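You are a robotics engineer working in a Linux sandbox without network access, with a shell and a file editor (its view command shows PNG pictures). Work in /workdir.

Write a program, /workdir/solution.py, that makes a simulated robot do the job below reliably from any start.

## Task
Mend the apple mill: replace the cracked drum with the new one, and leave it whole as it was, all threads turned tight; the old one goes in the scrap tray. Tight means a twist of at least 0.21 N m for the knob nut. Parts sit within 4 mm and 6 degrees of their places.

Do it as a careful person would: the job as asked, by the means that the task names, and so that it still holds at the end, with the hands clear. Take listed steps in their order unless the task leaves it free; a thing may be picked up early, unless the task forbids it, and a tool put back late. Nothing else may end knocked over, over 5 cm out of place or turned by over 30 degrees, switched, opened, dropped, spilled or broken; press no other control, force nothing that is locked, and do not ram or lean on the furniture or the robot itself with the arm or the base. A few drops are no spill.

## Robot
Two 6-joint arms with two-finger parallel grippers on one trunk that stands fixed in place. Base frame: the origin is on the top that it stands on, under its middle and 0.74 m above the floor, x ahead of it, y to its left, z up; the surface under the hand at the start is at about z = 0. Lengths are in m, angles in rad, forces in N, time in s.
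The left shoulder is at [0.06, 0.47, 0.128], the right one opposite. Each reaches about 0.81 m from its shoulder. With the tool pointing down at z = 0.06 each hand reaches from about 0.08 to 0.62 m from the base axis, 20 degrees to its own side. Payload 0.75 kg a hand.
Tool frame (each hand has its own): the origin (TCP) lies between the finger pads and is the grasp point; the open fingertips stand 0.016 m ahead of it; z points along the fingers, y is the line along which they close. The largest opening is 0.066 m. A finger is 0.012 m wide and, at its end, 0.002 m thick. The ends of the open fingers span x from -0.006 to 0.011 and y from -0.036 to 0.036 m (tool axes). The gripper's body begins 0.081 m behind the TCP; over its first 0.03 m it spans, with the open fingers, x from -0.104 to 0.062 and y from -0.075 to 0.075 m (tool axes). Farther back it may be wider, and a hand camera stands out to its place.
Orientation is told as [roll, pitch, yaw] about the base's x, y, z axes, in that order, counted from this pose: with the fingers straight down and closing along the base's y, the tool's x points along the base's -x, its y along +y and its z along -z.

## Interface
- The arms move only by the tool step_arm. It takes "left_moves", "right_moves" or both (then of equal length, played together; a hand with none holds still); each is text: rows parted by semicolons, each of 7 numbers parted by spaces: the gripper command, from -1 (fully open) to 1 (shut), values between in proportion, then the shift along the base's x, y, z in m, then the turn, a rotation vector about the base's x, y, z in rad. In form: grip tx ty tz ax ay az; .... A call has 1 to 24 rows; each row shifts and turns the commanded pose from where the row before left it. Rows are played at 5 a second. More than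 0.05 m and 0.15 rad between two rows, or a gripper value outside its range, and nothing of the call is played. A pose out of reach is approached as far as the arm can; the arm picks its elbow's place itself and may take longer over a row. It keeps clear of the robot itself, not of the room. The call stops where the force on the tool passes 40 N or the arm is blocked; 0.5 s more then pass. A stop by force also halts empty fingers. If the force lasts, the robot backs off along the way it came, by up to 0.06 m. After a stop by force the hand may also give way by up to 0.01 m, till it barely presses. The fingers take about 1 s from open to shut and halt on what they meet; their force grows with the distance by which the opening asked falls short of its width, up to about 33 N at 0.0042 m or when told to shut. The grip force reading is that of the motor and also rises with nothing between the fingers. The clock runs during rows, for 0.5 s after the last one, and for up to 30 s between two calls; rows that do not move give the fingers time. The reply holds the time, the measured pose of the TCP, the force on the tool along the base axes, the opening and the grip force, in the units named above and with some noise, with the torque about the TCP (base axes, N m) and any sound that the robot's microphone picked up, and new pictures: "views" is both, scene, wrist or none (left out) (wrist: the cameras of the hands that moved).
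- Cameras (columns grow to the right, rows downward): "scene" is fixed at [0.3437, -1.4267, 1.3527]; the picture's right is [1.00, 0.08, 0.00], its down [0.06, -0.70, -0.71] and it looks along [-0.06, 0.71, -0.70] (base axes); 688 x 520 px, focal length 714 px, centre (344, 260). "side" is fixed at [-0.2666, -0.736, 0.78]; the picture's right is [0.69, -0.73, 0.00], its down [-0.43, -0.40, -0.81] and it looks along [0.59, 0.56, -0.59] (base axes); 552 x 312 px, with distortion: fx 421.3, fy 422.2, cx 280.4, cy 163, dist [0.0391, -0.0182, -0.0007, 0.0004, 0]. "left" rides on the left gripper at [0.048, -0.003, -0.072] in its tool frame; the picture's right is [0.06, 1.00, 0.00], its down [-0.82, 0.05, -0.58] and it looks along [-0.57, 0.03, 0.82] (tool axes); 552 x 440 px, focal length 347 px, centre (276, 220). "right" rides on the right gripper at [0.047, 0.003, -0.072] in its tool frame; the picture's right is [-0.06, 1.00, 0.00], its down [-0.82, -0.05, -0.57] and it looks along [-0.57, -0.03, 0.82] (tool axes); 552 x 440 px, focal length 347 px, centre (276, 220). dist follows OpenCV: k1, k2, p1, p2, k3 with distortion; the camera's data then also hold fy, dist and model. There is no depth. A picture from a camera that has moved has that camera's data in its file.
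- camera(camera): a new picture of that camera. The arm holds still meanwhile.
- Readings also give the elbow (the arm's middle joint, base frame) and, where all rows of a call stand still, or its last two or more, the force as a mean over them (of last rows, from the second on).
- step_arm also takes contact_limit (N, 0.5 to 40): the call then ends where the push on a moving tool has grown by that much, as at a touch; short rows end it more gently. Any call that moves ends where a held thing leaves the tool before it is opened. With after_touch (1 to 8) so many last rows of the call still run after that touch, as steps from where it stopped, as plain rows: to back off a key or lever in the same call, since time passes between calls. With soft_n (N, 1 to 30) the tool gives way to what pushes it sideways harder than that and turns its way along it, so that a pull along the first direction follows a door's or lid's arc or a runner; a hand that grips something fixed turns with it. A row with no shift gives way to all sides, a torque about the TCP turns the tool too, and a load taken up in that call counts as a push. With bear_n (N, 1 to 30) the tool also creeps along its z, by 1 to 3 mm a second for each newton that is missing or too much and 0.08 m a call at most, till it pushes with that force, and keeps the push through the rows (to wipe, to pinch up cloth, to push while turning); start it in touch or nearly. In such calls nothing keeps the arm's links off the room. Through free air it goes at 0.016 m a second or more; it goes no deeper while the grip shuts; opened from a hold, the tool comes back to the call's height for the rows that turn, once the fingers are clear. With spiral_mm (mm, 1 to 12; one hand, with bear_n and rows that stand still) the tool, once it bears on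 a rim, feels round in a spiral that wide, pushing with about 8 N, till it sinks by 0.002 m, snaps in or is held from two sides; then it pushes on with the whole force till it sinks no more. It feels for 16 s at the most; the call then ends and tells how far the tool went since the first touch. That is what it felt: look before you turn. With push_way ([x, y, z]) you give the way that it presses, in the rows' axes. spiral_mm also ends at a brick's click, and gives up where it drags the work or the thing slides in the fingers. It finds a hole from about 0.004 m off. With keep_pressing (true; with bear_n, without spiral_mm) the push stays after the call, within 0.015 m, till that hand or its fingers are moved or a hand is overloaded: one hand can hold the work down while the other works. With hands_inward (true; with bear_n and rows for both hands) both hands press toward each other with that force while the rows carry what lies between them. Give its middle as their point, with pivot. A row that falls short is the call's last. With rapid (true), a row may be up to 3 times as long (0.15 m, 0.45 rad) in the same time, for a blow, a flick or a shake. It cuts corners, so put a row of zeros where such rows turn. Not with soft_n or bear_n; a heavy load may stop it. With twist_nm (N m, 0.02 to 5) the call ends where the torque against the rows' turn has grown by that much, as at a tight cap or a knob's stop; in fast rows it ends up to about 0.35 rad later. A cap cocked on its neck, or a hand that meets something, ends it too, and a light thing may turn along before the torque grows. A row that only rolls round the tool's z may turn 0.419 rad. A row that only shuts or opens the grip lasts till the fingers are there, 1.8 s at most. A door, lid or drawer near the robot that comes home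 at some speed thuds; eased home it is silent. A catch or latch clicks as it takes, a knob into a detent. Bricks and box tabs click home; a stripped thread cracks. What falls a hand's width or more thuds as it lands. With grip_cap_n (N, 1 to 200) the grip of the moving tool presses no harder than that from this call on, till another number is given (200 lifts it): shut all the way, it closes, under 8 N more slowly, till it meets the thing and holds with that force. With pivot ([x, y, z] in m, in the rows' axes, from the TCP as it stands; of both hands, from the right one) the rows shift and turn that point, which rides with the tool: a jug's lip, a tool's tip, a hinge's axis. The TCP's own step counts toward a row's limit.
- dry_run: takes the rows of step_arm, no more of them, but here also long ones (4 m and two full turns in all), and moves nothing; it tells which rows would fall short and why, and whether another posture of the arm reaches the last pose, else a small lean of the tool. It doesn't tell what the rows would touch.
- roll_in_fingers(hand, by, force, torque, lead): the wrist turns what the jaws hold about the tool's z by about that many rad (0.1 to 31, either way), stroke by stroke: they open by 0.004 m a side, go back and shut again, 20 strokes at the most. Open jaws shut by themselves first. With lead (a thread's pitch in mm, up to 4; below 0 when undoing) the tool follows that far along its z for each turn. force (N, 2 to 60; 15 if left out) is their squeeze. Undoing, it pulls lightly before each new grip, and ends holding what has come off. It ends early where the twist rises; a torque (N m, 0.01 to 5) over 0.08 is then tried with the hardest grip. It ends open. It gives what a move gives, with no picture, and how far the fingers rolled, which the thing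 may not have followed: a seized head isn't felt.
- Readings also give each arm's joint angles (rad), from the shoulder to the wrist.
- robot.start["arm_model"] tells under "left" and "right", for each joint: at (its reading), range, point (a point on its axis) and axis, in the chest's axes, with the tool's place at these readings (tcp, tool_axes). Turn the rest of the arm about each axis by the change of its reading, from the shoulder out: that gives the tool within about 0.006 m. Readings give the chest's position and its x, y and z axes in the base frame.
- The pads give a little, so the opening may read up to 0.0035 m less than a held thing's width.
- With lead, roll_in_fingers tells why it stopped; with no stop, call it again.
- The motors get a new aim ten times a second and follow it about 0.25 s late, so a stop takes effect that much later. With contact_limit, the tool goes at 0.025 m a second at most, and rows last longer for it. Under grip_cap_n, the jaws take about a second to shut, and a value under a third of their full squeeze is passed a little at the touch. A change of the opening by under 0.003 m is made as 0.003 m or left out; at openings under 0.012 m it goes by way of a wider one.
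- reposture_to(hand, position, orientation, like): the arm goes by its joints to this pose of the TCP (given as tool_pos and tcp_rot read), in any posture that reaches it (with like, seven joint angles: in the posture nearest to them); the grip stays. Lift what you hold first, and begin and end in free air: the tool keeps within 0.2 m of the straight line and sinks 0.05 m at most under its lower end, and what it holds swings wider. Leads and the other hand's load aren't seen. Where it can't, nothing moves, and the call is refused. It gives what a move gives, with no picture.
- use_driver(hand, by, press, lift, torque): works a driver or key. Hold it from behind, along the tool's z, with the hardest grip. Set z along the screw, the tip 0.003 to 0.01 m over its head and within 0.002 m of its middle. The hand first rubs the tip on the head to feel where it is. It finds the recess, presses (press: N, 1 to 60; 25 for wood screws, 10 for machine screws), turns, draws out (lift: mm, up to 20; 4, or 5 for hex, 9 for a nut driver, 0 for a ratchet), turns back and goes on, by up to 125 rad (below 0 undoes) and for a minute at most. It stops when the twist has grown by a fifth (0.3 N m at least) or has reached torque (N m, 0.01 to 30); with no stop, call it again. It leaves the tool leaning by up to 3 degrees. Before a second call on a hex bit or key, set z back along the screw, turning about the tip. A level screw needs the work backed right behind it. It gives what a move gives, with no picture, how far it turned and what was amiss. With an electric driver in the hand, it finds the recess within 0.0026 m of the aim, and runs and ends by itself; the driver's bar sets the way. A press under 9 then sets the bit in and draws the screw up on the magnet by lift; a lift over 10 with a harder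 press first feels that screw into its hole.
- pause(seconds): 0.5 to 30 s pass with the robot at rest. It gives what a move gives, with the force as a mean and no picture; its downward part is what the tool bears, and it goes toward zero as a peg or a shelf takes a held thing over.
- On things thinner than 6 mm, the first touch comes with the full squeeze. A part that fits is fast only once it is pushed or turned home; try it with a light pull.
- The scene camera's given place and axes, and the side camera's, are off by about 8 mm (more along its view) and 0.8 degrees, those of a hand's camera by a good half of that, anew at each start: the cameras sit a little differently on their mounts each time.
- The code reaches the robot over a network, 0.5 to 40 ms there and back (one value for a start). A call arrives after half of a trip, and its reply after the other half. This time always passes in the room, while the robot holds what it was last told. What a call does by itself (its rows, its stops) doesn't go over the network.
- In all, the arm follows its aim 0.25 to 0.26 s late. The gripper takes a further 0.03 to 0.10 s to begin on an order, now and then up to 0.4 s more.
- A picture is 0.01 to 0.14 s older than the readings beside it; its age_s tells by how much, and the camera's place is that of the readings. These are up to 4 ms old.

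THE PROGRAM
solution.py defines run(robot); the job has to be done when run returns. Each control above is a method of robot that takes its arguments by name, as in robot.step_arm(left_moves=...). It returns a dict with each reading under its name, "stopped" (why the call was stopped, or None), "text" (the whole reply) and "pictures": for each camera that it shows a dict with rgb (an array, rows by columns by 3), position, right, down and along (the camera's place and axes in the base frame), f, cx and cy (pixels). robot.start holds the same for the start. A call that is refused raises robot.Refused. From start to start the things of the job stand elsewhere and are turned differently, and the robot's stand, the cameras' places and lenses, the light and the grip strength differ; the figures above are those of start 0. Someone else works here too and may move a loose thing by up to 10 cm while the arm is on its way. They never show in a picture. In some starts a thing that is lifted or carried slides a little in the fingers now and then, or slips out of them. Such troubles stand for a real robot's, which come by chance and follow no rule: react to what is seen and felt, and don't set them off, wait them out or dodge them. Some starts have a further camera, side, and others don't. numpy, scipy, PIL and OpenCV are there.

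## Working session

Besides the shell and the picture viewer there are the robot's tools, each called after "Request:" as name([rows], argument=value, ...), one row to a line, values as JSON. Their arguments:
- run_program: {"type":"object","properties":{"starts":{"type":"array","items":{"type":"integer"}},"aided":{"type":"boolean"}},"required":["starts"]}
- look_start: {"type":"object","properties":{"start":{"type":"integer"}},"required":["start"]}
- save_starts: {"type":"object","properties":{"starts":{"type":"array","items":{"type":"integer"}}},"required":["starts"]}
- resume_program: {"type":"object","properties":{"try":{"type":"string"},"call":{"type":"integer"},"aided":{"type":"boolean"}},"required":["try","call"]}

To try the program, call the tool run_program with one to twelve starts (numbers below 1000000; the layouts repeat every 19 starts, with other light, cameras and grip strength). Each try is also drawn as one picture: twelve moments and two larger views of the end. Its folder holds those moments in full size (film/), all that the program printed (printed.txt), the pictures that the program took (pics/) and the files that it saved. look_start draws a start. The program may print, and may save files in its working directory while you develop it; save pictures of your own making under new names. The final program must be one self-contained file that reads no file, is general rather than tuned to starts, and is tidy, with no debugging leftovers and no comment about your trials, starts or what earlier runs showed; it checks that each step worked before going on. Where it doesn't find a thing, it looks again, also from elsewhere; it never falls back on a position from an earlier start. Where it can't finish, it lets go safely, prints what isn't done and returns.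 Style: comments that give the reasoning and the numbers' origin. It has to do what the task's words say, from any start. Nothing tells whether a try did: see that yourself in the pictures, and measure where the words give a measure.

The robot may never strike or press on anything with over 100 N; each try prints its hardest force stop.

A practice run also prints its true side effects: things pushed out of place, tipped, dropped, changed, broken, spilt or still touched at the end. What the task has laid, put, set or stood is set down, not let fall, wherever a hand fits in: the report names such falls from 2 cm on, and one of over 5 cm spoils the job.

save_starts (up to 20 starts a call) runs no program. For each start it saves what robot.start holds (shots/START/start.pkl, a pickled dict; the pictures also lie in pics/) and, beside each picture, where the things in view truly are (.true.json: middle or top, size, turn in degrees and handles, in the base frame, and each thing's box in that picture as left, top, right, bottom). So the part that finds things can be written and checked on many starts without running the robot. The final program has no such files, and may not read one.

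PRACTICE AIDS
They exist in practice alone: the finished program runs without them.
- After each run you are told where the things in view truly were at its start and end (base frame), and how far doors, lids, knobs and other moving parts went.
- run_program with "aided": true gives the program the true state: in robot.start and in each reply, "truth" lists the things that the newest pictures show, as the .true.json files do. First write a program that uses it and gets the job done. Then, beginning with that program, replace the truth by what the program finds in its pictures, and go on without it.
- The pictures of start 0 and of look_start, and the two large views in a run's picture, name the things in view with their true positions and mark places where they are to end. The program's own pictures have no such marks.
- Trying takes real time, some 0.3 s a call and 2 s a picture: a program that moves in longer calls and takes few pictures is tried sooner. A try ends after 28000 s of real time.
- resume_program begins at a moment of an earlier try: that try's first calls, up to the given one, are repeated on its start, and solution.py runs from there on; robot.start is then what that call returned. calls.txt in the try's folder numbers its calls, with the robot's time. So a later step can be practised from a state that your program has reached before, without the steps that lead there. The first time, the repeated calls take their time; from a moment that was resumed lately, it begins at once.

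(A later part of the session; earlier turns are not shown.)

```bash
cd /workdir; cat src/c_parts.py src/d_arm.py
```

```text
# ------------------------------------------------------------------ the things
# All poses are in the mill's frame: its origin is on the table under the hopper's
# middle, z is up, and the handwheel is on the -y side.  The sizes were measured by
# fitting these shapes to close pictures; they are good to about 0.3 mm.

AXLE_Z = 90.0
STUDS = (np.array([36.0, 58.0, 0.0]), np.array([-36.0, -58.0, 0.0]))
STUD_TOP = 140.2
WHEEL_RADIUS = 49.9


def frame_shape():
    solids = [box(74.7, 74.6, (0, 7.3), GREEN)]
    for y in ((-63.8, -52.1), (52.1, 63.8)):
        solids.append(box(52.85, y, (7.3, AXLE_Z), GREEN, [box(6.5, y, (84, AXLE_Z))]))
    for x in ((-52.85, -49.5), (49.5, 52.85)):
        solids.append(box(x, 52.1, (50.8, 77.4), GREEN))
    for x, y in itertools.product((-65.1, 65.1), (-64.1, 64.1)):
        solids.append(rod(Z, (7.3, 9), 3.4, STEEL, at=(x, y, 0), facets=12))
    # Each side wall has a long stud and, opposite it, a short peg.
    for stud in STUDS:
        for at, top, radius in ((stud, STUD_TOP, 4), (stud * (-1, 1, 1), 101.6, 2.6)):
            solids.append(rod(Z, (AXLE_Z, top - 1.2), radius, STEEL, at=at, facets=16))
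            solids.append(rod(Z, (top - 1.2, top), (radius, radius - 1), STEEL, at=at, facets=16))
    return Shape(*solids)


def drum_shape(body, metal, tooth_top):
    """About the middle of its body; the square end is at -y.  Every other row of teeth
    is set off along the axle, so the teeth tell how the square is turned."""
    teeth = [box(1.2, (y - 3, y + 3), (21.8, tooth_top), metal).moved(turned(Y, row * 45))
             for row in range(8) for y in np.arange(-2.5, 3) * 15 + (-3.5 if row % 2 else 2.5)]
    return Shape(rod(Y, 48.4, 22.3, body, facets=32), rod(Y, (-79.4, 68.5), 5.9, metal),
                 box(3.95, (-102.8, -79.4), 3.95, metal), *teeth)


def hopper_shape():
    """About the middle of its underside."""
    inside = Solid(slab((-26, 26), (-40, 40), 7.7), slab((-66, 66), (-40, 40), 55.6))
    holes = [box(26, 40, (0, 7.7))] + [rod(Z, (0, 7.7), 4.7, at=stud, facets=16) for stud in STUDS]
    return Shape(box(51.8, 67.9, (0, 7.7), WOOD, holes),
                 Solid(slab((-31.3, 31.3), (-45.7, 45.7), 7.7), slab((-71.4, 71.4), (-45.7, 45.7), 55.6), WOOD, [inside]))


def wheel_shape():
    """About the middle of its hub; the crank handle hangs below it."""
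    spoke = box((10.9, 41), 2.55, 3.75, RED)
    return Shape(rod(Y, 5.75, WHEEL_RADIUS, RED, [rod(Y, 5.75, 40.4, facets=32)], facets=48),
                 box(10.9, 9.8, 10.9, RED, [box(4.45, 9.8, 4.45)]),
                 *(spoke.moved(turned(Y, angle)) for angle in range(0, 360, 90)),
                 rod(Y, (-27.6, -2.55), (8, 5.2), WOOD, at=(0, 0, -27.8), facets=16),
                 rod(Y, (-35.8, -27.6), (6.45, 8), WOOD, at=(0, 0, -27.8), facets=16))


def nut_shape():
    """About its foot.  The head's eight lobes are made of two solids with four each."""
    rim = np.array([apply(turned(Z, lobe + side), (14.4 if side else 16.5) * X)
                    for lobe in range(0, 360, 90) for side in (-22.5, 0, 22.5)])
    half = Solid(rim + 60.3 * Z, rim + 79.8 * Z, BLACK)
    return Shape(rod(Z, (1, 60.3), 8.05, STEEL), half, half.moved(turned(Z, 45)), creases=False)


def stand_shape():
    rails = [box(69.7, y, (4, 36), BROWN, [box(x, y, (29, 36)) for x in ((-46.6, -33.4), (33.4, 46.6))])
             for y in ((-64.3, -54.5), (54.5, 64.3))]
    return Shape(box(75, 69, (0, 4), BROWN), *rails)


FRAME = frame_shape()
HOPPER = hopper_shape()
WHEEL = wheel_shape()
CAP = Shape(box(51.5, 6.85, (0, 28), OCHRE,
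                [box(6.8, 6.85, (0, 6.6))] + [rod(Z, (0, 28), 4.75, at=(x, 0, 0), facets=16) for x in (-36, 36)]))
RING = Shape(rod(Y, 5.85, 12, OCHRE, [rod(Y, 5.85, 6.7)]))
NUT = nut_shape()
OLD_DRUM, NEW_DRUM = drum_shape(BROWN, RUST, 22.6), drum_shape(WOOD, STEEL, 25)
STAND = stand_shape()
# The tray's edges are rounded, so only its silhouette is sharp.
TRAY = Shape(Solid(slab((-47, 47), (-112, 112), 0), slab((-50, 50), (-115, 115), 25), RED, [box(45, 110, (4, 25))]),
             creases=False)
BLOCK = Shape(box(50, 37, (0, 18), BROWN, [box(34, (-33.9, -21.2), (4, 18)), box(7, (7.3, 32.2), (14.6, 18))]))
LEAFLET = Shape(Solid(slab((-210, 210), (-95, -92), 0), slab((-210, 210), (51, 54), 263), PAPER))
# What the robot has on the table, in its own frame: a mast that leans back, and each
# arm's foot with a case behind it.
ROBOT = Shape(rod(Z, (0, 45), 44, STEEL), rod(Z, (45, 100), 34, BLACK),
              rod(Z, (0, 560), 25, BLACK).moved(pose(70 * Z) @ turned(Y, -16)),
              *(solid for y in (-470, 470) for solid in (rod(Z, (0, 20), 105, BLACK, at=(60, y, 0), facets=8),
                                                         rod(Z, (20, 110), 60, BLACK, at=(60, y, 0), facets=8),
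                                                         box((-130, -20), (y - 55, y + 55), (0, 70), BLACK))))


def fingers(opening, back=-24.0):
    """The two fingers in the tool's frame, from their tips to `back`."""
    share = (15.8 - back) / 39.2
    x = (-1.4 - 13.7 * share, 8.6 + 7.8 * share)
    sides = ((opening / 2 + 0.15, opening / 2 + 1.65), (opening / 2 + 0.15 + 3.7 * share, opening / 2 + 1.65 + 17.1 * share))
    return Shape(*(Solid(slab((-1.4, 8.6), np.multiply(sides[0], s), 15.8), slab(x, np.multiply(sides[1], s), back), BLACK)
                   for s in (-1, 1)), creases=False)


@cache
def hand_solids(opening):
    """The whole hand: the fingers, the body as the task gives it, and the two cameras' cases."""
    return (*fingers(opening, -81).solids, box((-104, 62), 75, (-111, -81)), box((-125, 62), 75, (-200, -111)),
            box((32, 64), 20, (-95, -62)))


# ------------------------------------------------------------------ how they are handled

DOWN = np.diag([-1.0, 1.0, -1.0])   # the tool's axes with the fingers straight down


def above(place, heading=0):
    """The tool pointing down; at heading 0 it closes along y, with its camera on the -x side."""
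    return pose(place) @ turned(Z, heading) @ pose(rotation=DOWN)


def turns(axis, step, end=360, start=0):
    return [turned(axis, angle) for angle in np.arange(start, end, step)]


@dataclass(eq=False)
class Grasp:
    tool: np.ndarray    # its pose in the part's frame
    width: float        # what the opening reads with the part between the fingers
    opening: float      # of the fingers as they come and go


def grasps(tools, leans, pinch, width, opening):
    """Ways to put the tool's point `pinch` where one of `tools` is, with the camera on either
    side, leaning about the line along which the fingers close."""
    return [Grasp(tool @ side @ turned(Y, lean) @ pose(np.negative(pinch)), width, opening)
            for tool in tools for side in turns(Z, 180) for lean in leans]


@dataclass(eq=False)
class Kind:
    shape: Shape
    downs: tuple = (-Z,)        # what may point down on the table: first as wanted, then each a quarter turn farther off
    spins: tuple = (SAME,)      # turns that leave it so alike that only a close look tells
    twins: tuple = (SAME,)      # turns that change nothing
    ways: tuple = ()            # to grasp it
    axis: tuple = (0, 0, 0)     # along which it may slide and about which it may roll

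    @cached_property
    def grasps(self):
        """Those of its ways in which the open hand keeps off the part itself."""
        return [grasp for grasp in self.ways
                if min(solid.outside(apply(inv(grasp.tool), self.shape.skin[0])).min() for solid in hand_solids(grasp.opening)) > 1]

    @cached_property
    def rests(self):
        upright = [pose(rotation=turn(swing(unit(down), -Z) if down[2] < 0.99 else np.pi * Y)) for down in self.downs]
        return [shifted(t, -apply(t, self.shape.corners)[:, 2].min() * Z) for t in upright]

    def levelled(self, where):
        """A pose on the table without the small tilt that its measuring gave it."""
        for down in self.downs:
            tilt = swing(where[:3, :3] @ unit(down), -Z)
            if np.linalg.norm(tilt) < 4 * DEG:
                return nudged(where, np.r_[0, 0, 0, tilt])
        return where


# Grasps that lean by 45 degrees or more are for a part that has fallen over: it is taken
# leaning one way and set down leaning the other, which gives it a quarter turn.
# The pads' middle lies 2.5 mm off the TCP, and the fingertips 16 mm ahead of it.
PADS, TIPS = (2.5, 0, 0), (3.3, 0, 12)

# The nut is held on two lobes a side, with the fingertips 4 mm below its head: lower, they
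# would brush the hopper.  Fallen, it lies on head and foot, and is taken by the sleeve.
NUT_GRIP = 72.0
NUT_KIND = Kind(NUT, downs=(-Z, np.array([0.917, 0.38, -0.12]), Z), twins=turns(Z, 45), spins=turns(Z, 11.25, 45), axis=Z,
                ways=grasps([above(NUT_GRIP * Z, heading) for heading in np.arange(22.5, 180, 45)], [0], (0, 0, 0), 30.5, 46)
                + grasps([above(38 * Z, heading) for heading in np.arange(0, 180, 22.5)], (-60, 60, -120, 120), (3.3, 0, 10), 15.5, 32))
# The hopper is too wide for the fingers, so it is taken by one of its two upright walls.
HOPPER_KIND = Kind(HOPPER, ways=grasps([above((0, y, 48)) for y in (-42.85, 42.85)], (0, -15, 15, -30, 30), PADS, 5.3, 26))
# The wheel is taken by its rim, with its middle so far off the tool's axis that the camera
# sees both ends of the rim.  Fallen, it lies on hub or handle, and a finger goes between two spokes.
WHEEL_KIND = Kind(WHEEL, downs=(-Z, Y, np.array([0, -0.92, 0.39])), spins=turns(Y, 15), axis=Y,
                  ways=grasps([roll @ above((0, 0, 0)) for roll in turns(Y, 15, 121, -120)], [0], (-12.4, 0, 46.3), 11.5, 36)
                  + grasps([roll @ above((45.2, 0, 0), 90) for roll in turns(Y, 90, start=45)], (-50, 50, -130, 130), TIPS, 9.5, 24))
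# The ring is taken by the fingertips, leaning so that the camera looks into its bore.
RING_KIND = Kind(RING, downs=(-Z, Y), twins=[flip @ roll for flip in turns(Z, 180) for roll in turns(Y, 15)], axis=Y,
                 ways=grasps([roll @ above((0, 0, 0), 90) for roll in turns(Y, 15)], (-20, -30, -55), (-1, 0, 11), 22.7, 38))
# A cap is taken by the fingertips and toward its stud, where the drum leaves room for a finger.
# One that lies on its side can only be stood on its end, and from there be laid upright.
CAP_KIND = Kind(CAP, downs=(-Z, -X, Y, Z),
                ways=grasps([above((21, 0, 24))], (0, -15, 15, -30, 30, -45, 45), TIPS, 13.7, 27)
                + grasps([pose((21, 0, 6))], (0, -45, 45), TIPS, 13.7, 27)
                + grasps([pose((21, -1.5, 14)) @ turned(X, -90)], (0, -45, 45), TIPS, 27.7, 44))
# With its teeth a drum is a prism of sixteen faces, and lies still only on one of them.
DRUM_FACES = turns(Y, 22.5, start=11.25)
OLD_DRUM_KIND, NEW_DRUM_KIND = (
    Kind(shape, twins=turns(Y, 90), spins=[flip @ roll for flip in turns(Z, 180) for roll in turns(Y, 15, 90)], axis=Y,
         ways=grasps([roll @ above((0, -4, 0), 90) for roll in DRUM_FACES], (0, -15, 15, -30, 30), (2.5, 0, 9), 46, 64))
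    for shape in (OLD_DRUM, NEW_DRUM))


# ------------------------------------------------------------------ the arms

UPPER_ARM, ELBOW_OFFSET, FOREARM, WRIST = 300.0, 59.55, 300.0, 199.7   # from the arm model
JOINT_LIMITS = np.array([(-3.0, 3.0), (-1.75, 1.18), (0.32, 3.05), (-3.0, 3.0), (0.2, 2.15), (-3.0, 3.0)])
# The elbow reads 0.2 when the arm is straight; the robot follows well only from 13 degrees more.
LEAST_BEND = 0.42
# Fitted to slow moves both ways, in rad: how far each joint sags behind its aim for each
# metre of the lever that the arm's weight has on it, and how far the aim must lead before
# friction lets it move, without load and for each metre of that lever.
SAG = np.array([0, 55.0, 36.0, 70.0, 30.0, 0]) / 1000
DRAG = np.array([2.0, 4.7, 2.0, 2.7, 2.9, 2.4]) / 1000
DRAG_BY_LOAD = np.array([0, 28.0, 13.0, 0, 30.0, 0]) / 1000
WIDEST = 66.0
# The doubt about an arm before it has looked: where its base stands in the mill's frame,
# the zero of each joint, and the camera's seat on the hand.
ARM_DOUBT = np.r_[[20.0] * 3, 1 * DEG, 1 * DEG, 4 * DEG, [3 * DEG] * 6, [4.0] * 3, [0.4 * DEG] * 3]
# What those terms leave unexplained at the tool.
ARM_SCATTER = spread(0.7, 0.25)


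class Trouble(Exception):
    """A step that did not work."""


class Stopped(Trouble):
    """A move that the robot ended early."""


def slopes(function, x, step=1e-5):
    """The matrix that tells how a pose changes with the numbers it depends on."""
    here = function(x)
    return np.array([change_to(function(x + step * e), here) / step for e in np.eye(len(x))]).T


def finger_shadow(view, tool, opening):
    """The pixels that the hand's own fingers cover."""
    mask = np.zeros(view.blind.shape, np.uint8)
    for finger, border in zip(fingers(opening).solids, (-999, 999)):
        corners = view.project(apply(tool, finger.corners))[0]
        tip, inner_tip, outer, inner = corners[[2, 0, 6, 4]]
        # Behind the tapered part each finger has a square heel.
        heel = tip + 1.45 * (outer - tip)
        edge = [corners[1], tip, heel, heel + (border, 0), (heel[0] + border, 999), inner_tip + 4 * (inner - inner_tip), inner_tip]
        cv2.fillPoly(mask, [np.int32(np.round(edge))], 1)
    return cv2.dilate(mask, np.ones((7, 7), np.uint8)) > 0


class Arm:
    """One arm.  Its readings are off by degrees, so it learns its own errors from what
    its camera sees, and is always told where the tool is truly to go."""

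    def __init__(self, robot, name):
        self.robot, self.name = robot, name
        self.side = 1 if name == "left" else -1
        self.shoulder = (np.array(robot.start["arm_model"][name]["point"][1]) + robot.start["chest position"]) * 1000
        self.grip, self.held = -1.0, None
        self.read(robot.start)
        self.aim, self.bias = self.q, np.zeros(6)
        view = View(robot.start["pictures"][name])
        self.first_mount, self.tint, self.mount_mark = inv(self.forward(self.q)) @ view.camera, view.table_tint(), None
        self.begin(SAME)

    def begin(self, base):
        """Forgets what it has learnt, and takes the robot to stand at about this pose."""
        self.first_base, self.local, self.marks = base, SAME, []
        self.errors, self.errors_cov = np.zeros(18), np.diag(ARM_DOUBT ** 2)

    # -- kinematics

    def forward(self, q):
        """The tool's pose in the robot's own reckoning."""
        about_z = -self.side * Z
        upper = turn(about_z * q[0]) @ turn(Y * q[1])
        fore = upper @ turn(Y * q[2])
        hand = fore @ turn(about_z * q[3]) @ turn(Y * q[4]) @ turn(about_z * q[5])
        return pose(self.shoulder + upper @ (ELBOW_OFFSET, 0, UPPER_ARM) + fore[:, 2] * FOREARM + hand[:, 2] * WRIST, hand)

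    def links(self, q):
        """The places of the elbow and the wrist, and the joints' axes."""
        about_z = -self.side * Z
        upper = turn(about_z * q[0]) @ turn(Y * q[1])
        fore = upper @ turn(Y * q[2])
        bent = fore @ turn(about_z * q[3]) @ turn(Y * q[4])
        elbow = self.shoulder + upper @ (ELBOW_OFFSET, 0, UPPER_ARM)
        return elbow, elbow + fore[:, 2] * FOREARM, np.array([about_z, upper[:, 1], upper[:, 1], fore @ about_z, bent[:, 1], bent[:, 2]])

    def inverse(self, tool):
        """Elbow-up joint angles for a pose; past full reach the arm is just stretched."""
        wrist = tool[:3, 3] - WRIST * tool[:3, 2] - self.shoulder
        upper, span = np.hypot(UPPER_ARM, ELBOW_OFFSET), np.linalg.norm(wrist)
        bend = np.arccos(np.clip((span ** 2 - upper ** 2 - FOREARM ** 2) / (2 * upper * FOREARM), -1, 1))
        kink, heading = np.arctan2(ELBOW_OFFSET, UPPER_ARM), np.arctan2(wrist[1], wrist[0])
        lift = np.arccos(wrist[2] / span) - np.arctan2(FOREARM * np.sin(bend), upper + FOREARM * np.cos(bend)) - kink
        hand = (turn(Z * heading) @ turn(Y * (lift + bend + kink))).T @ tool[:3, :3]
        roll = -self.side * np.arctan2(hand[2, 1], -hand[2, 0])
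        return np.array([-self.side * heading, lift, bend + kink, -self.side * np.arctan2(hand[1, 2], hand[0, 2]),
                         np.arccos(np.clip(hand[2, 2], -1, 1)), roll])

    @property
    def base(self):
        return self.local @ nudged(self.first_base, self.errors[:6])

    @property
    def mount(self):
        return nudged(self.first_mount, self.errors[12:])

    @property
    def tool(self):
        return self.tool_at(self.q)

    def tool_at(self, q):
        return self.base @ self.forward(q + self.errors[6:12])

    def joints_for(self, tool):
        return wrapped(self.inverse(inv(self.base) @ tool) - self.errors[6:12])

    @staticmethod
    def allowed(q):
        return bool(((q > JOINT_LIMITS[:, 0]) & (q < JOINT_LIMITS[:, 1])).all())

    def effort(self, tool):
        """How awkward a pose is: nothing with the elbow well bent, the tool upright and the
        wrist far from its stops; infinite out of reach."""
        if tool[2, 2] > -0.3:
            return np.inf
        q = self.joints_for(tool)
        if not self.allowed(q) or q[2] < LEAST_BEND or abs(q[5]) > 2.9:
            return np.inf
        awkward = (1.2 - q[2]) / 0.35, (q[2] - 2.3) / 0.3, np.arccos(min(-tool[2, 2], 1)) / (25 * DEG), (abs(q[5]) - 2.4) / 0.4
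        return float((np.maximum(awkward, 0) ** 2).sum())

    def within_reach(self, tool):
        """The pose, leaning outward as far as it takes to reach it.  It leans about what the
        hand holds, so that this stays where it was meant to be."""
        pivot = (tool @ self.held.pose if self.held else tool)[:3, 3]
        across = unit(np.cross(pivot - apply(self.base, self.shoulder), Z))
        for lean in range(0, 50, 2):
            leaning = pose(pivot) @ turned(across, lean) @ shifted(tool, -pivot)
            q = self.joints_for(leaning)
            if q[2] > LEAST_BEND + 0.08 and q[4] < JOINT_LIMITS[4, 1] - 0.05:
                break
        return leaning

    # -- learning its errors

    def camera_for(self, q, errors):
        return nudged(self.first_base, errors[:6]) @ self.forward(q + errors[6:12]) @ nudged(self.first_mount, errors[12:])

    def place_camera(self, view):
        """Gives one of its views the camera's pose, and the doubt about it, as known by now."""
        tool = self.tool_at(view.joints)
        by_errors = slopes(lambda errors: self.camera_for(view.joints, errors), self.errors)
        view.camera = tool @ self.mount
        view.doubt = by_errors @ self.errors_cov @ by_errors.T + carried(ARM_SCATTER, tool, view.camera)

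    def look(self):
        self.play([self.aim], views="wrist")
        view = View(self.reply["pictures"][self.name], self.tint)
        view.joints = self.q
        self.place_camera(view)
        view.blind = finger_shadow(view, self.tool, self.opening)
        return view

    def seat_camera(self):
        """The fingers show in every picture, which tells how the camera sits on the hand."""
        view = View(self.reply["pictures"][self.name], self.tint)
        view.camera, view.doubt = self.first_mount, np.diag(ARM_DOUBT[12:] ** 2)
        cov, found = locate(view, fingers(self.opening), SAME, view.doubt_at(SAME)).alone()
        cov = carried(cov + spread(0.2, 0.4), SAME, self.first_mount)
        self.mount_mark = inv(found) @ self.first_mount, np.linalg.inv(np.linalg.cholesky(cov))
        self.fit()

    def learn(self, view, seen):
        """Takes in a sighting of the mill, which truly stands at the origin."""
        seen_cov, found = seen.alone()
        scatter = carried(ARM_SCATTER, self.tool_at(view.joints), SAME)
        # Sightings from one posture err alike, so a new one takes the place of its nearest.
        gaps = [np.linalg.norm(q - view.joints) for q, _, _ in self.marks]
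        if gaps and (min(gaps) < 0.04 or len(gaps) >= 30):
            del self.marks[np.argmin(gaps)]
        self.marks.append((view.joints, inv(view.camera) @ found, np.linalg.inv(np.linalg.cholesky(seen_cov + scatter))))
        self.fit()
        # The rest of the misfit belongs to this posture, and holds for moves near it.
        rest = change_to(SAME, self.camera_for(view.joints, self.errors) @ self.marks[-1][1])
        self.local = nudged(SAME, scatter @ np.linalg.solve(seen_cov + scatter, rest))
        self.place_camera(view)

    def fit(self):
        def misfits(errors):
            rows = [errors / ARM_DOUBT]
            if self.mount_mark:
                rows.append(self.mount_mark[1] @ change_to(nudged(self.first_mount, errors[12:]), self.mount_mark[0]))
            for q, mill, scale in self.marks:
                row = scale @ change_to(self.camera_for(q, errors) @ mill, SAME)
                # A sighting that is far out counts less.
                rows.append(row / (1 + row @ row / 25) ** 0.25)
            return np.concatenate(rows)

        result = least_squares(misfits, self.errors, x_scale=ARM_DOUBT, max_nfev=12 if len(self.marks) < 6 else 3)
        self.errors, self.errors_cov = result.x, np.linalg.inv(result.jac.T @ result.jac)

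    # -- moving

    def read(self, reply):
        def get(key):
            return np.array(reply[f"{self.name}_{key}"])
        # The tool's pose is read more finely than the joints are, so it refines them.
        told = pose(get("tool_pos") * 1000, Rotation.from_euler("xyz", get("tcp_rot")).as_matrix() @ DOWN)
        q = np.delete(get("joint angles"), 2)
        fine = np.repeat([1 / 0.05, 1 / 0.0005], 3)
        rows = slopes(self.forward, q) * fine[:, None]
        self.q = q + np.linalg.solve(rows.T @ rows + np.eye(6) / 0.001 ** 2, rows.T @ (fine * change_to(told, self.forward(q))))
        self.opening, self.squeeze = float(get("opening")) * 1000, float(get("finger_force"))
        self.force, self.torque, self.reply = get("ft_force"), get("wrist_torque"), reply

    def call(self, method, **arguments):
        try:
            reply = getattr(self.robot, method)(**arguments)
        except self.robot.Refused as refusal:
            raise Trouble(f"{method} was refused: {refusal}") from None
        self.read(reply)
        return reply

    def anchor(self):
        """Rows count from the commanded pose, which is not told at the start; this sets it."""
        self.aim, self.bias = self.q + self.friction(self.q)[0] - self.bias, np.zeros(6)
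        aim = self.forward(self.aim)
        self.call("reposture_to", hand=self.name, position=list(aim[:3, 3] / 1000),
                  orientation=list(Rotation.from_matrix(aim[:3, :3] @ DOWN).as_euler("xyz")),
                  like=list(np.insert(self.q, 2, 0)))

    def play(self, aims, **options):
        """Sends a row for each set of joint aims."""
        for first in range(0, len(aims), 24):
            rows = []
            for aim in aims[first:first + 24]:
                change = change_to(self.forward(aim), self.forward(self.aim))
                rows.append(" ".join(f"{v:.7f}" for v in (self.grip, *change[:3] / 1000, *change[3:])))
                self.aim = aim
            reply = self.call("step_arm", **{f"{self.name}_moves": "; ".join(rows)}, **options)
            stopped = reply["stopped"] or ("out of reach" if "out of reach" in reply["text"] else None)
            if stopped:
                # A stop moves the commanded pose to the measured one, from which the arm would sag.
                self.anchor()
            if self.has_dropped():
                raise Trouble(f"the {self.held.name} has slipped out of the fingers")
            if stopped:
                raise Stopped(f"the {self.name} arm stopped: {stopped}")

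    def has_dropped(self):
        return self.held and self.opening < 0.5 * self.held.grasp.width

    def friction(self, q):
        """The middle and the half width of the band in which each joint's aim may lead it
        without moving it."""
        elbow, wrist, axes = self.links(q)
        hand = wrist + 110 * axes[5]
        arms = [0 * X, (elbow + hand) / 2 - self.shoulder, hand - elbow, hand - wrist, hand - wrist, 0 * X]
        lever_arm = (np.cross(arms, -Z) * axes).sum(1) / 1000
        return self.bias - SAG * lever_arm, DRAG + DRAG_BY_LOAD * abs(lever_arm)

    def follow(self, path, speed, free=True, **options):
        """Runs through joint angles at `speed` mm a row, each joint's aim leading it by
        what friction takes, so that the tool keeps to the path."""
        path = np.array([self.q, *path])
        tools = [self.forward(q) for q in path]
        steps = [change_to(b, a) for a, b in zip(tools, tools[1:])]
        travel = np.cumsum([0] + [max(np.linalg.norm(s[:3]), 230 * np.linalg.norm(s[3:]), 1e-6) for s in steps])
        # Fast moves begin and end gently.
        rows = int(np.ceil(travel[-1] / speed)) + (3 if speed > 8 else 0)
        pace = np.minimum(np.minimum(np.arange(rows) + 1, rows - np.arange(rows)), 3 if speed > 8 else 1)
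        marks = np.cumsum(pace) / pace.sum() * travel[-1]
        middle, band = self.friction(self.q)
        at, side, aims = self.q, np.clip((self.aim - middle - self.q) / band, -1, 1), []
        driven = np.zeros(6, bool)
        for q in np.array([np.interp(marks, travel, joint) for joint in path.T]).T:
            # The band is known to about 2 mrad, so it is not crossed for less than that.
            moves = (abs(q - at) > 0.0015) | ((q - at) * side > 0) & (abs(side) > 0.6)
            side, at, driven = np.where(moves, np.sign(q - at), side), np.where(moves, q, at), driven | moves
            middle, band = self.friction(q)
            aims.append(at + middle + side * band)
        self.play(aims, **options)
        if free:
            # The true command wanders off the one sent by some tenths of a mm a call.
            self.bias = self.bias + np.where(driven, 0.7, 0.3) * np.clip(at - self.q, -0.015, 0.015)

    def line(self, goal, start=None):
        """Joint angles along the straight way between two poses; the wrist rolls evenly."""
        start = self.tool if start is None else start
        change = np.r_[goal[:3, 3] - start[:3, 3], swing(start[:3, 2], goal[:3, 2])]
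        rolls = self.joints_for(start)[5], self.joints_for(goal)[5]
        steps = max(np.linalg.norm(change[:3]) / 6, np.linalg.norm(change[3:]) / 0.05, abs(rolls[1] - rolls[0]) / 0.1)
        return [np.r_[self.joints_for(nudged(start, change * share))[:5], np.interp(share, (0, 1), rolls)]
                for share in np.linspace(0, 1, 2 + int(steps))[1:]]

    def slide(self, goal, speed=6.0, free=True):
        self.follow(self.line(goal), speed, free)

    def settle(self, goal, way, within, point=(0, 0, 16), tries=5):
        """Brings a point of the tool to within so many mm of the line that runs through its goal
        along `way`.  A joint at rest sticks and then jumps, so each try backs off 4 mm
        and comes in moving."""
        for attempt in range(tries):
            miss = change_to(goal @ pose(point), self.tool @ pose(point))
            along = miss[:3] @ way
            near = np.linalg.norm(miss[:3] - along * way) < within and abs(along) < 1.5 and np.linalg.norm(miss[3:]) < 0.8 * DEG
            if near or attempt > 1 and along > 3:
                return
            self.follow([self.joints_for(shifted(goal, -4 * way)), self.joints_for(goal)], 2)

    def open_to(self, opening, **options):
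        self.grip = float(np.clip(1 - 2 * opening / WIDEST, -1, 1))
        self.play([self.aim], **options)
```

```bash
cd /workdir; cat src/e_bench.py
```

```text
# ------------------------------------------------------------------ the bench, and planning on it

HOVER = 50.0    # how far back from a grasp the hand waits to look
# Someone may move a loose thing unseen, so the hands cross the table above the tallest part on it:
# the wheel in its slot.
CROSSING = 120.0


@dataclass(eq=False)
class Thing:
    name: str
    kind: Kind
    pose: np.ndarray = None     # in the mill's frame, or while it is held in the tool's; None till found
    place: "Place" = None       # what it sits in; None on the bare table
    places: list = field(default_factory=list)  # that it has been in or on its way to
    holder: Arm = None
    grasp: Grasp = None
    gripped: np.ndarray = None  # its pose in the tool's frame when it was taken, or last slid
    sure: bool = True           # has a close look told which way round it is?
    lost: bool = False
    faint: bool = False         # was it missed by a look although it was there?
    tight: bool = False

    @property
    def where(self):
        return self.pose if self.holder is None else self.holder.tool @ self.pose

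    def place_at(self, where):
        return next((place for place in reversed(self.places) if place.holds(where)), None)


@dataclass(eq=False)
class Place:
    host: Thing                 # None for the bare table
    poses: list                 # that a part may take there, in the host's frame
    length: float = 0.0         # of the way from the part's first touch to such a pose
    way: tuple = (0, 0, -1)     # along which it goes in, in the host's frame
    tip: tuple = None           # the part's point that has to meet a hole or a stud, if any has to
    push: float = 2.0           # how far past the pose it is pushed to be sure that it is home
    turning: bool = True        # has the part to turn as the host turns?
    lean: float = 35.0          # how far the tool may lean there, in degrees
    play: float = 4.0           # how far beside its way a part is still in it
    costs: list = None          # of the poses, where some are better than others

    @property
    def slid(self):
        """How far the host has slid along the way in.  The drum has play along its axle, and
        what goes on the axle is to end where it was in the mill, wherever the drum is."""
        host = self.host
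        return (host.pose - host.place.seat)[:3, 3] @ self.way if host and host.place and not host.holder else 0.0

    @property
    def depth(self):
        return self.length - self.slid

    @property
    def origin(self):
        return SAME if self.host is None else self.host.pose @ pose(np.multiply(self.way, -self.slid))

    @property
    def inward(self):
        return self.origin[:3, :3] @ self.way

    @property
    def seat(self):
        return self.origin @ self.poses[0]

    def holds(self, where):
        """Is a part with this pose in the place, or on its way into it?"""
        off = np.array([(self.origin @ local - where)[:3, 3] for local in self.poses])
        along = off @ self.inward
        return bool(((along > -6) & (along < self.depth) & (np.linalg.norm(np.cross(off, self.inward), axis=1) < self.play)).any())


TABLE_TOP = Place(None, [], lean=72)


@dataclass
class Move:
    place: Place
    arm: Arm
    grasp: Grasp
    local: np.ndarray   # the part's pose in the place
    twin: np.ndarray    # the turn, of those that change nothing, with which it goes there


def joined(things):
    """One shape made of several things that stand fast together."""
    return Shape(*(solid.moved(thing.pose) for thing in things for solid in thing.kind.shape.solids))


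def looking(target, distance, heading, slant, aside=0):
    """The tool's pose from which its camera sees a point, `slant` degrees off straight down, in
    the upper half of the picture, which the fingers leave free, and `aside` degrees off its middle."""
    view = pose(target) @ turned(Z, heading) @ turned(Y, -slant) @ pose(distance * Z)
    return view @ turned(X, aside) @ turned(Y, 20) @ pose(rotation=DOWN) @ pose((-47.6, 0, 71.7))


def hand_corners(opening):
    return np.vstack([solid.corners for solid in hand_solids(round(opening))])


def lowest_point(arm, tool):
    """The height of the hand or of its load, whichever is lower."""
    load = apply(arm.held.pose, arm.held.kind.shape.corners) if arm.held else np.zeros((0, 3))
    return apply(tool, np.vstack([hand_corners(arm.opening), load]))[:, 2].min()


class Bench:
    """What is known of the things on the table, and how the arms get about among them."""

    def __init__(self, robot):
        self.robot = robot
        self.arms = [Arm(robot, name) for name in ("left", "right")]
        self.trunk = Thing("robot", Kind(ROBOT), SAME)
        self.frame = Thing("mill", Kind(FRAME), SAME)
        self.tray = Thing("scrap tray", Kind(TRAY))
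        self.leaflet = Thing("leaflet", Kind(LEAFLET))
        self.stand = Thing("drum stand", Kind(STAND))
        self.block = Thing("slotted block", Kind(BLOCK, spins=turns(Z, 180)))
        self.new_drum = Thing("new drum", NEW_DRUM_KIND)

        def fitted(name, kind, host, where, length, **details):
            place = Place(host, [where], length, **details)
            return Thing(name, kind, place.seat, place, [place])

        # The lengths are from where a stud's top, the axle's end or a wall's edge is first met.
        self.old_drum = fitted("cracked drum", OLD_DRUM_KIND, self.frame, pose(AXLE_Z * Z), 25)
        self.caps = [fitted("bearing cap", CAP_KIND, self.frame, side @ pose((0, STUDS[0][1], AXLE_Z)), STUD_TOP - AXLE_Z,
                            tip=(36, 0, 0)) for side in turns(Z, 180)]
        self.ring = fitted("spacer ring", RING_KIND, self.old_drum, pose(-72.6 * Y), 36,
                           way=Y, tip=(0, 5.85, 0), push=0.5, turning=False)
        self.wheel = fitted("handwheel", WHEEL_KIND, self.old_drum, pose(-91.2 * Y), 21.5, way=Y, tip=(0, 9.8, 0), push=0.5)
        self.hopper = fitted("hopper", HOPPER_KIND, self.frame, pose(118 * Z), STUD_TOP - 118, tip=(0, 0, 0))
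        self.nuts = [fitted("knob nut", NUT_KIND, self.frame, pose(stud + 126 * Z), STUD_TOP - 126, tip=(0, 0, 0), lean=10)
                     for stud in STUDS]
        self.parts = [self.old_drum, *self.caps, self.ring, self.wheel, self.hopper, *self.nuts]
        self.loose = [self.tray, self.leaflet, self.stand, self.block, self.new_drum]
        # The block has a slot for the wheel and a pocket for the ring, which keep both upright.
        self.slot = Place(self.block, [pose((0, -27.55, 54.7)) @ roll for roll in turns(Y, 15, 46, -45)], 13.2,
                          tip=(0, 0, -WHEEL_RADIUS), lean=72)
        self.pocket = Place(self.block, [pose((0, 19.75, 27.5))], 4, lean=72, play=7)
        self.scrap = Place(self.tray, [pose(27.5 * Z) @ side @ pose(17 * Y) @ roll for side in turns(Z, 180) for roll in DRUM_FACES[:4]],
                           21, play=32)
        self.shunned = np.zeros((0, 3))     # spots on the table that did not look bare

    def bodies(self, but=()):
        return [(thing.kind.shape, thing.where) for thing in (self.trunk, self.frame, *self.parts, *self.loose)
                if thing.pose is not None and thing not in but]

    def in_mill(self, thing):
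        return thing is self.frame or bool(thing and thing.place and self.in_mill(thing.place.host))

    # -- room

    def obstacles(self, but=()):
        return np.vstack([apply(where, shape.skin[0]) for shape, where in self.bodies(but)])

    @staticmethod
    def clearance(points, arm, tool, opening, load=None):
        """About how near the hand, its load and the forearm come to the points and to the table."""
        groups = [(hand_solids(round(opening)), hand_corners(opening), tool)]
        if load:
            groups.append((load.kind.shape.solids, load.kind.shape.corners, tool @ load.pose))
        least = 40.0
        for solids, corners, where in groups:
            local = apply(inv(where), points)
            local = local[((local > corners.min(0) - 30) & (local < corners.max(0) + 30)).all(1)]
            least = min(least, apply(where, corners)[:, 2].min(), *(solid.outside(local).min(initial=40) for solid in solids))
        # The forearm with its motors is about 90 mm thick.
        elbow, wrist = apply(arm.base, arm.links(arm.joints_for(tool) + arm.errors[6:12])[:2])
        high = points[points[:, 2] > min(elbow[2], wrist[2]) - 85] - elbow
        along = np.clip(high @ (wrist - elbow) / FOREARM ** 2, 0, 1)
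        return min(least, np.linalg.norm(high - np.outer(along, wrist - elbow), axis=1).min(initial=85) - 45)

    def free_table(self, thing, rest):
        """A few spots with room round them, near the mill, and for each arm within easy reach."""
        # The wheel needs the space before it to come off and go on.
        points = np.vstack([self.obstacles([thing]), WHEEL.skin[0] + (0, -130, AXLE_Z), self.shunned])
        spots = apply(self.trunk.pose, np.mgrid[40:521:15, -450:451:15, 0:1].reshape(3, -1).T)
        size = np.linalg.norm(apply(rest, thing.kind.shape.corners)[:, :2], axis=1).max()
        room = cKDTree(points[points[:, 2] < 330, :2]).query(spots[:, :2])[0] - size
        # The open fingers need 45 mm beside a thing; more makes every grasp possible.
        cost = np.where(room < 20, np.inf, (np.maximum(70 - room, 0) / 15) ** 2) + (np.linalg.norm(spots, axis=1) / 200) ** 2
        chosen = []
        for arm in self.arms:
            span = np.linalg.norm((spots - apply(arm.base, arm.shoulder))[:, :2], axis=1)
            left = cost + (np.maximum(abs(span - 370) - 110, 0) / 30) ** 2
            for _ in range(4):
                chosen.append(left.argmin())
                left[np.linalg.norm(spots - spots[chosen[-1]], axis=1) < 80] = np.inf
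        chosen = [k for k in set(chosen) if np.isfinite(cost[k])]
        return replace(TABLE_TOP, poses=[pose(spots[k]) @ yaw @ rest for k in chosen for yaw in turns(Z, 45)],
                       costs=np.repeat(cost[chosen], 8))

    # -- choosing how to take a thing and where to put it

    def choose(self, thing, place):
        """The move into a place that has the least effort and the most room; None if no arm can do it."""
        points, origin = self.obstacles([thing]), thing.place or TABLE_TOP

        def ends(tool, at):
            return tool, shifted(tool, -(at.depth + 4) * at.inward)

        def effort(arm, tool, at):
            return max(map(arm.effort, ends(tool, at))) if -tool[2, 2] > np.cos(at.lean * DEG) else np.inf

        def crowding(arm, grasp, where, at):
            tool = where @ grasp.tool
            room = min(self.clearance(points, arm, arm.within_reach(tool @ pose(-HOVER * Z)), WIDEST),
                       *(self.clearance(points, arm, end, grasp.opening) for end in ends(tool, at)))
            return np.inf if room < 0.5 else (max(14 - room, 0) / 4) ** 2

        @cache
        def crowding_at_source(arm, grasp):
            return 0 if thing.holder else crowding(arm, grasp, thing.pose, origin)

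        if thing.holder:
            holds = [(0, thing.holder, replace(thing.grasp, tool=inv(thing.pose)))]
        else:
            holds = [(effort(arm, thing.pose @ grasp.tool, origin), arm, grasp) for arm in self.arms for grasp in thing.kind.grasps]
        moves, host = [], place.origin
        for cost, arm, grasp in (hold for hold in holds if np.isfinite(hold[0])):
            roll = arm.joints_for(thing.where @ grasp.tool)[5]
            for (i, local), twin in itertools.product(enumerate(place.poses), thing.kind.twins if place.host else [SAME]):
                tool = host @ local @ twin @ grasp.tool
                total = cost + effort(arm, tool, place) + (0 if place.costs is None else place.costs[i])
                if np.isfinite(total):
                    moves.append((total + 0.15 * abs(arm.joints_for(tool)[5] - roll), Move(place, arm, grasp, local, twin)))
        # Room takes long to work out, so that is done only for moves that may still be the best.
        least, best = np.inf, None
        for total, move in sorted(moves, key=lambda item: item[0]):
            if total < least and (total := total + crowding_at_source(move.arm, move.grasp)) < least:
                total += crowding(move.arm, move.grasp, host @ move.local @ move.twin, place)
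                if total < least:
                    least, best = total, move
        return best

    # -- getting there

    def route(self, arm, goal):
        """The lowest clear way up, across and down, as three lists of joint angles."""
        points, start = self.obstacles([arm.held]), arm.tool

        def room(tool):
            return self.clearance(points, arm, tool, arm.opening, arm.held)

        # A fast move keeps 20 mm off everything, but its ends may lie in narrow places.
        ends = [(end, min(room(end), 5) - 2) for end in (start, goal)]

        def clear(path):
            for q in path[::-2]:
                tool = arm.tool_at(q)
                needed = min(least + 0.2 * np.linalg.norm(change_to(tool, end) * (1, 1, 0, 0, 0, 80)) for end, least in ends)
                if not arm.allowed(q) or room(tool) < min(needed, 20):
                    return False
            return True

        far = np.linalg.norm((goal - start)[:2, 3]) > 60
        lowest = max(end[2, 3] + far * max(CROSSING - lowest_point(arm, end), 0) for end in (start, goal))
        # A swing of the first joint to either side gets round the mast.
        for detour, height in itertools.product((0, 0.3, -0.3, 0.6, -0.6), np.arange(lowest, max(lowest + 1, 400), 20)):
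            up, over = (end if height < end[2, 3] + 1 else arm.within_reach(shifted(end, (height - end[2, 3]) * Z))
                        for end in (start, goal))
            first, last = arm.joints_for(up), arm.joints_for(over)
            shares = np.linspace(0, 1, 3 + int(np.linalg.norm((last - first) * (50, 50, 30, 20, 20, 10)) + 100 * abs(detour)))
            across = [first + share * (last - first) + detour * np.sin(share * np.pi) * np.eye(6)[0] for share in shares]
            down = arm.line(goal, over)
            if clear(across) and clear(down):
                return arm.line(up), across, down
        raise Trouble(f"the {arm.name} arm has no clear way")

    def travel(self, arm, goal):
        """Takes a hand to a pose some way off, after the other one has made room."""
        for other in self.arms:
            if other is not arm:
                self.rest(other)
        self.go(arm, goal)

    def go(self, arm, goal):
        for leg, speed in zip(self.route(arm, goal), (10, 18, 12) if arm.held else (16, 27, 16)):
            if abs(np.array(leg) - arm.q).max() > 0.01:
                arm.follow(leg, speed)
        arm.local = SAME
        arm.anchor()

    def rest(self, arm):
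        """Out to its own side, higher than anything on the table."""
        aside = self.trunk.pose @ above((300, arm.side * 500, 330))
        if apart(arm.tool, aside)[0] > 60:
            self.go(arm, aside)
```

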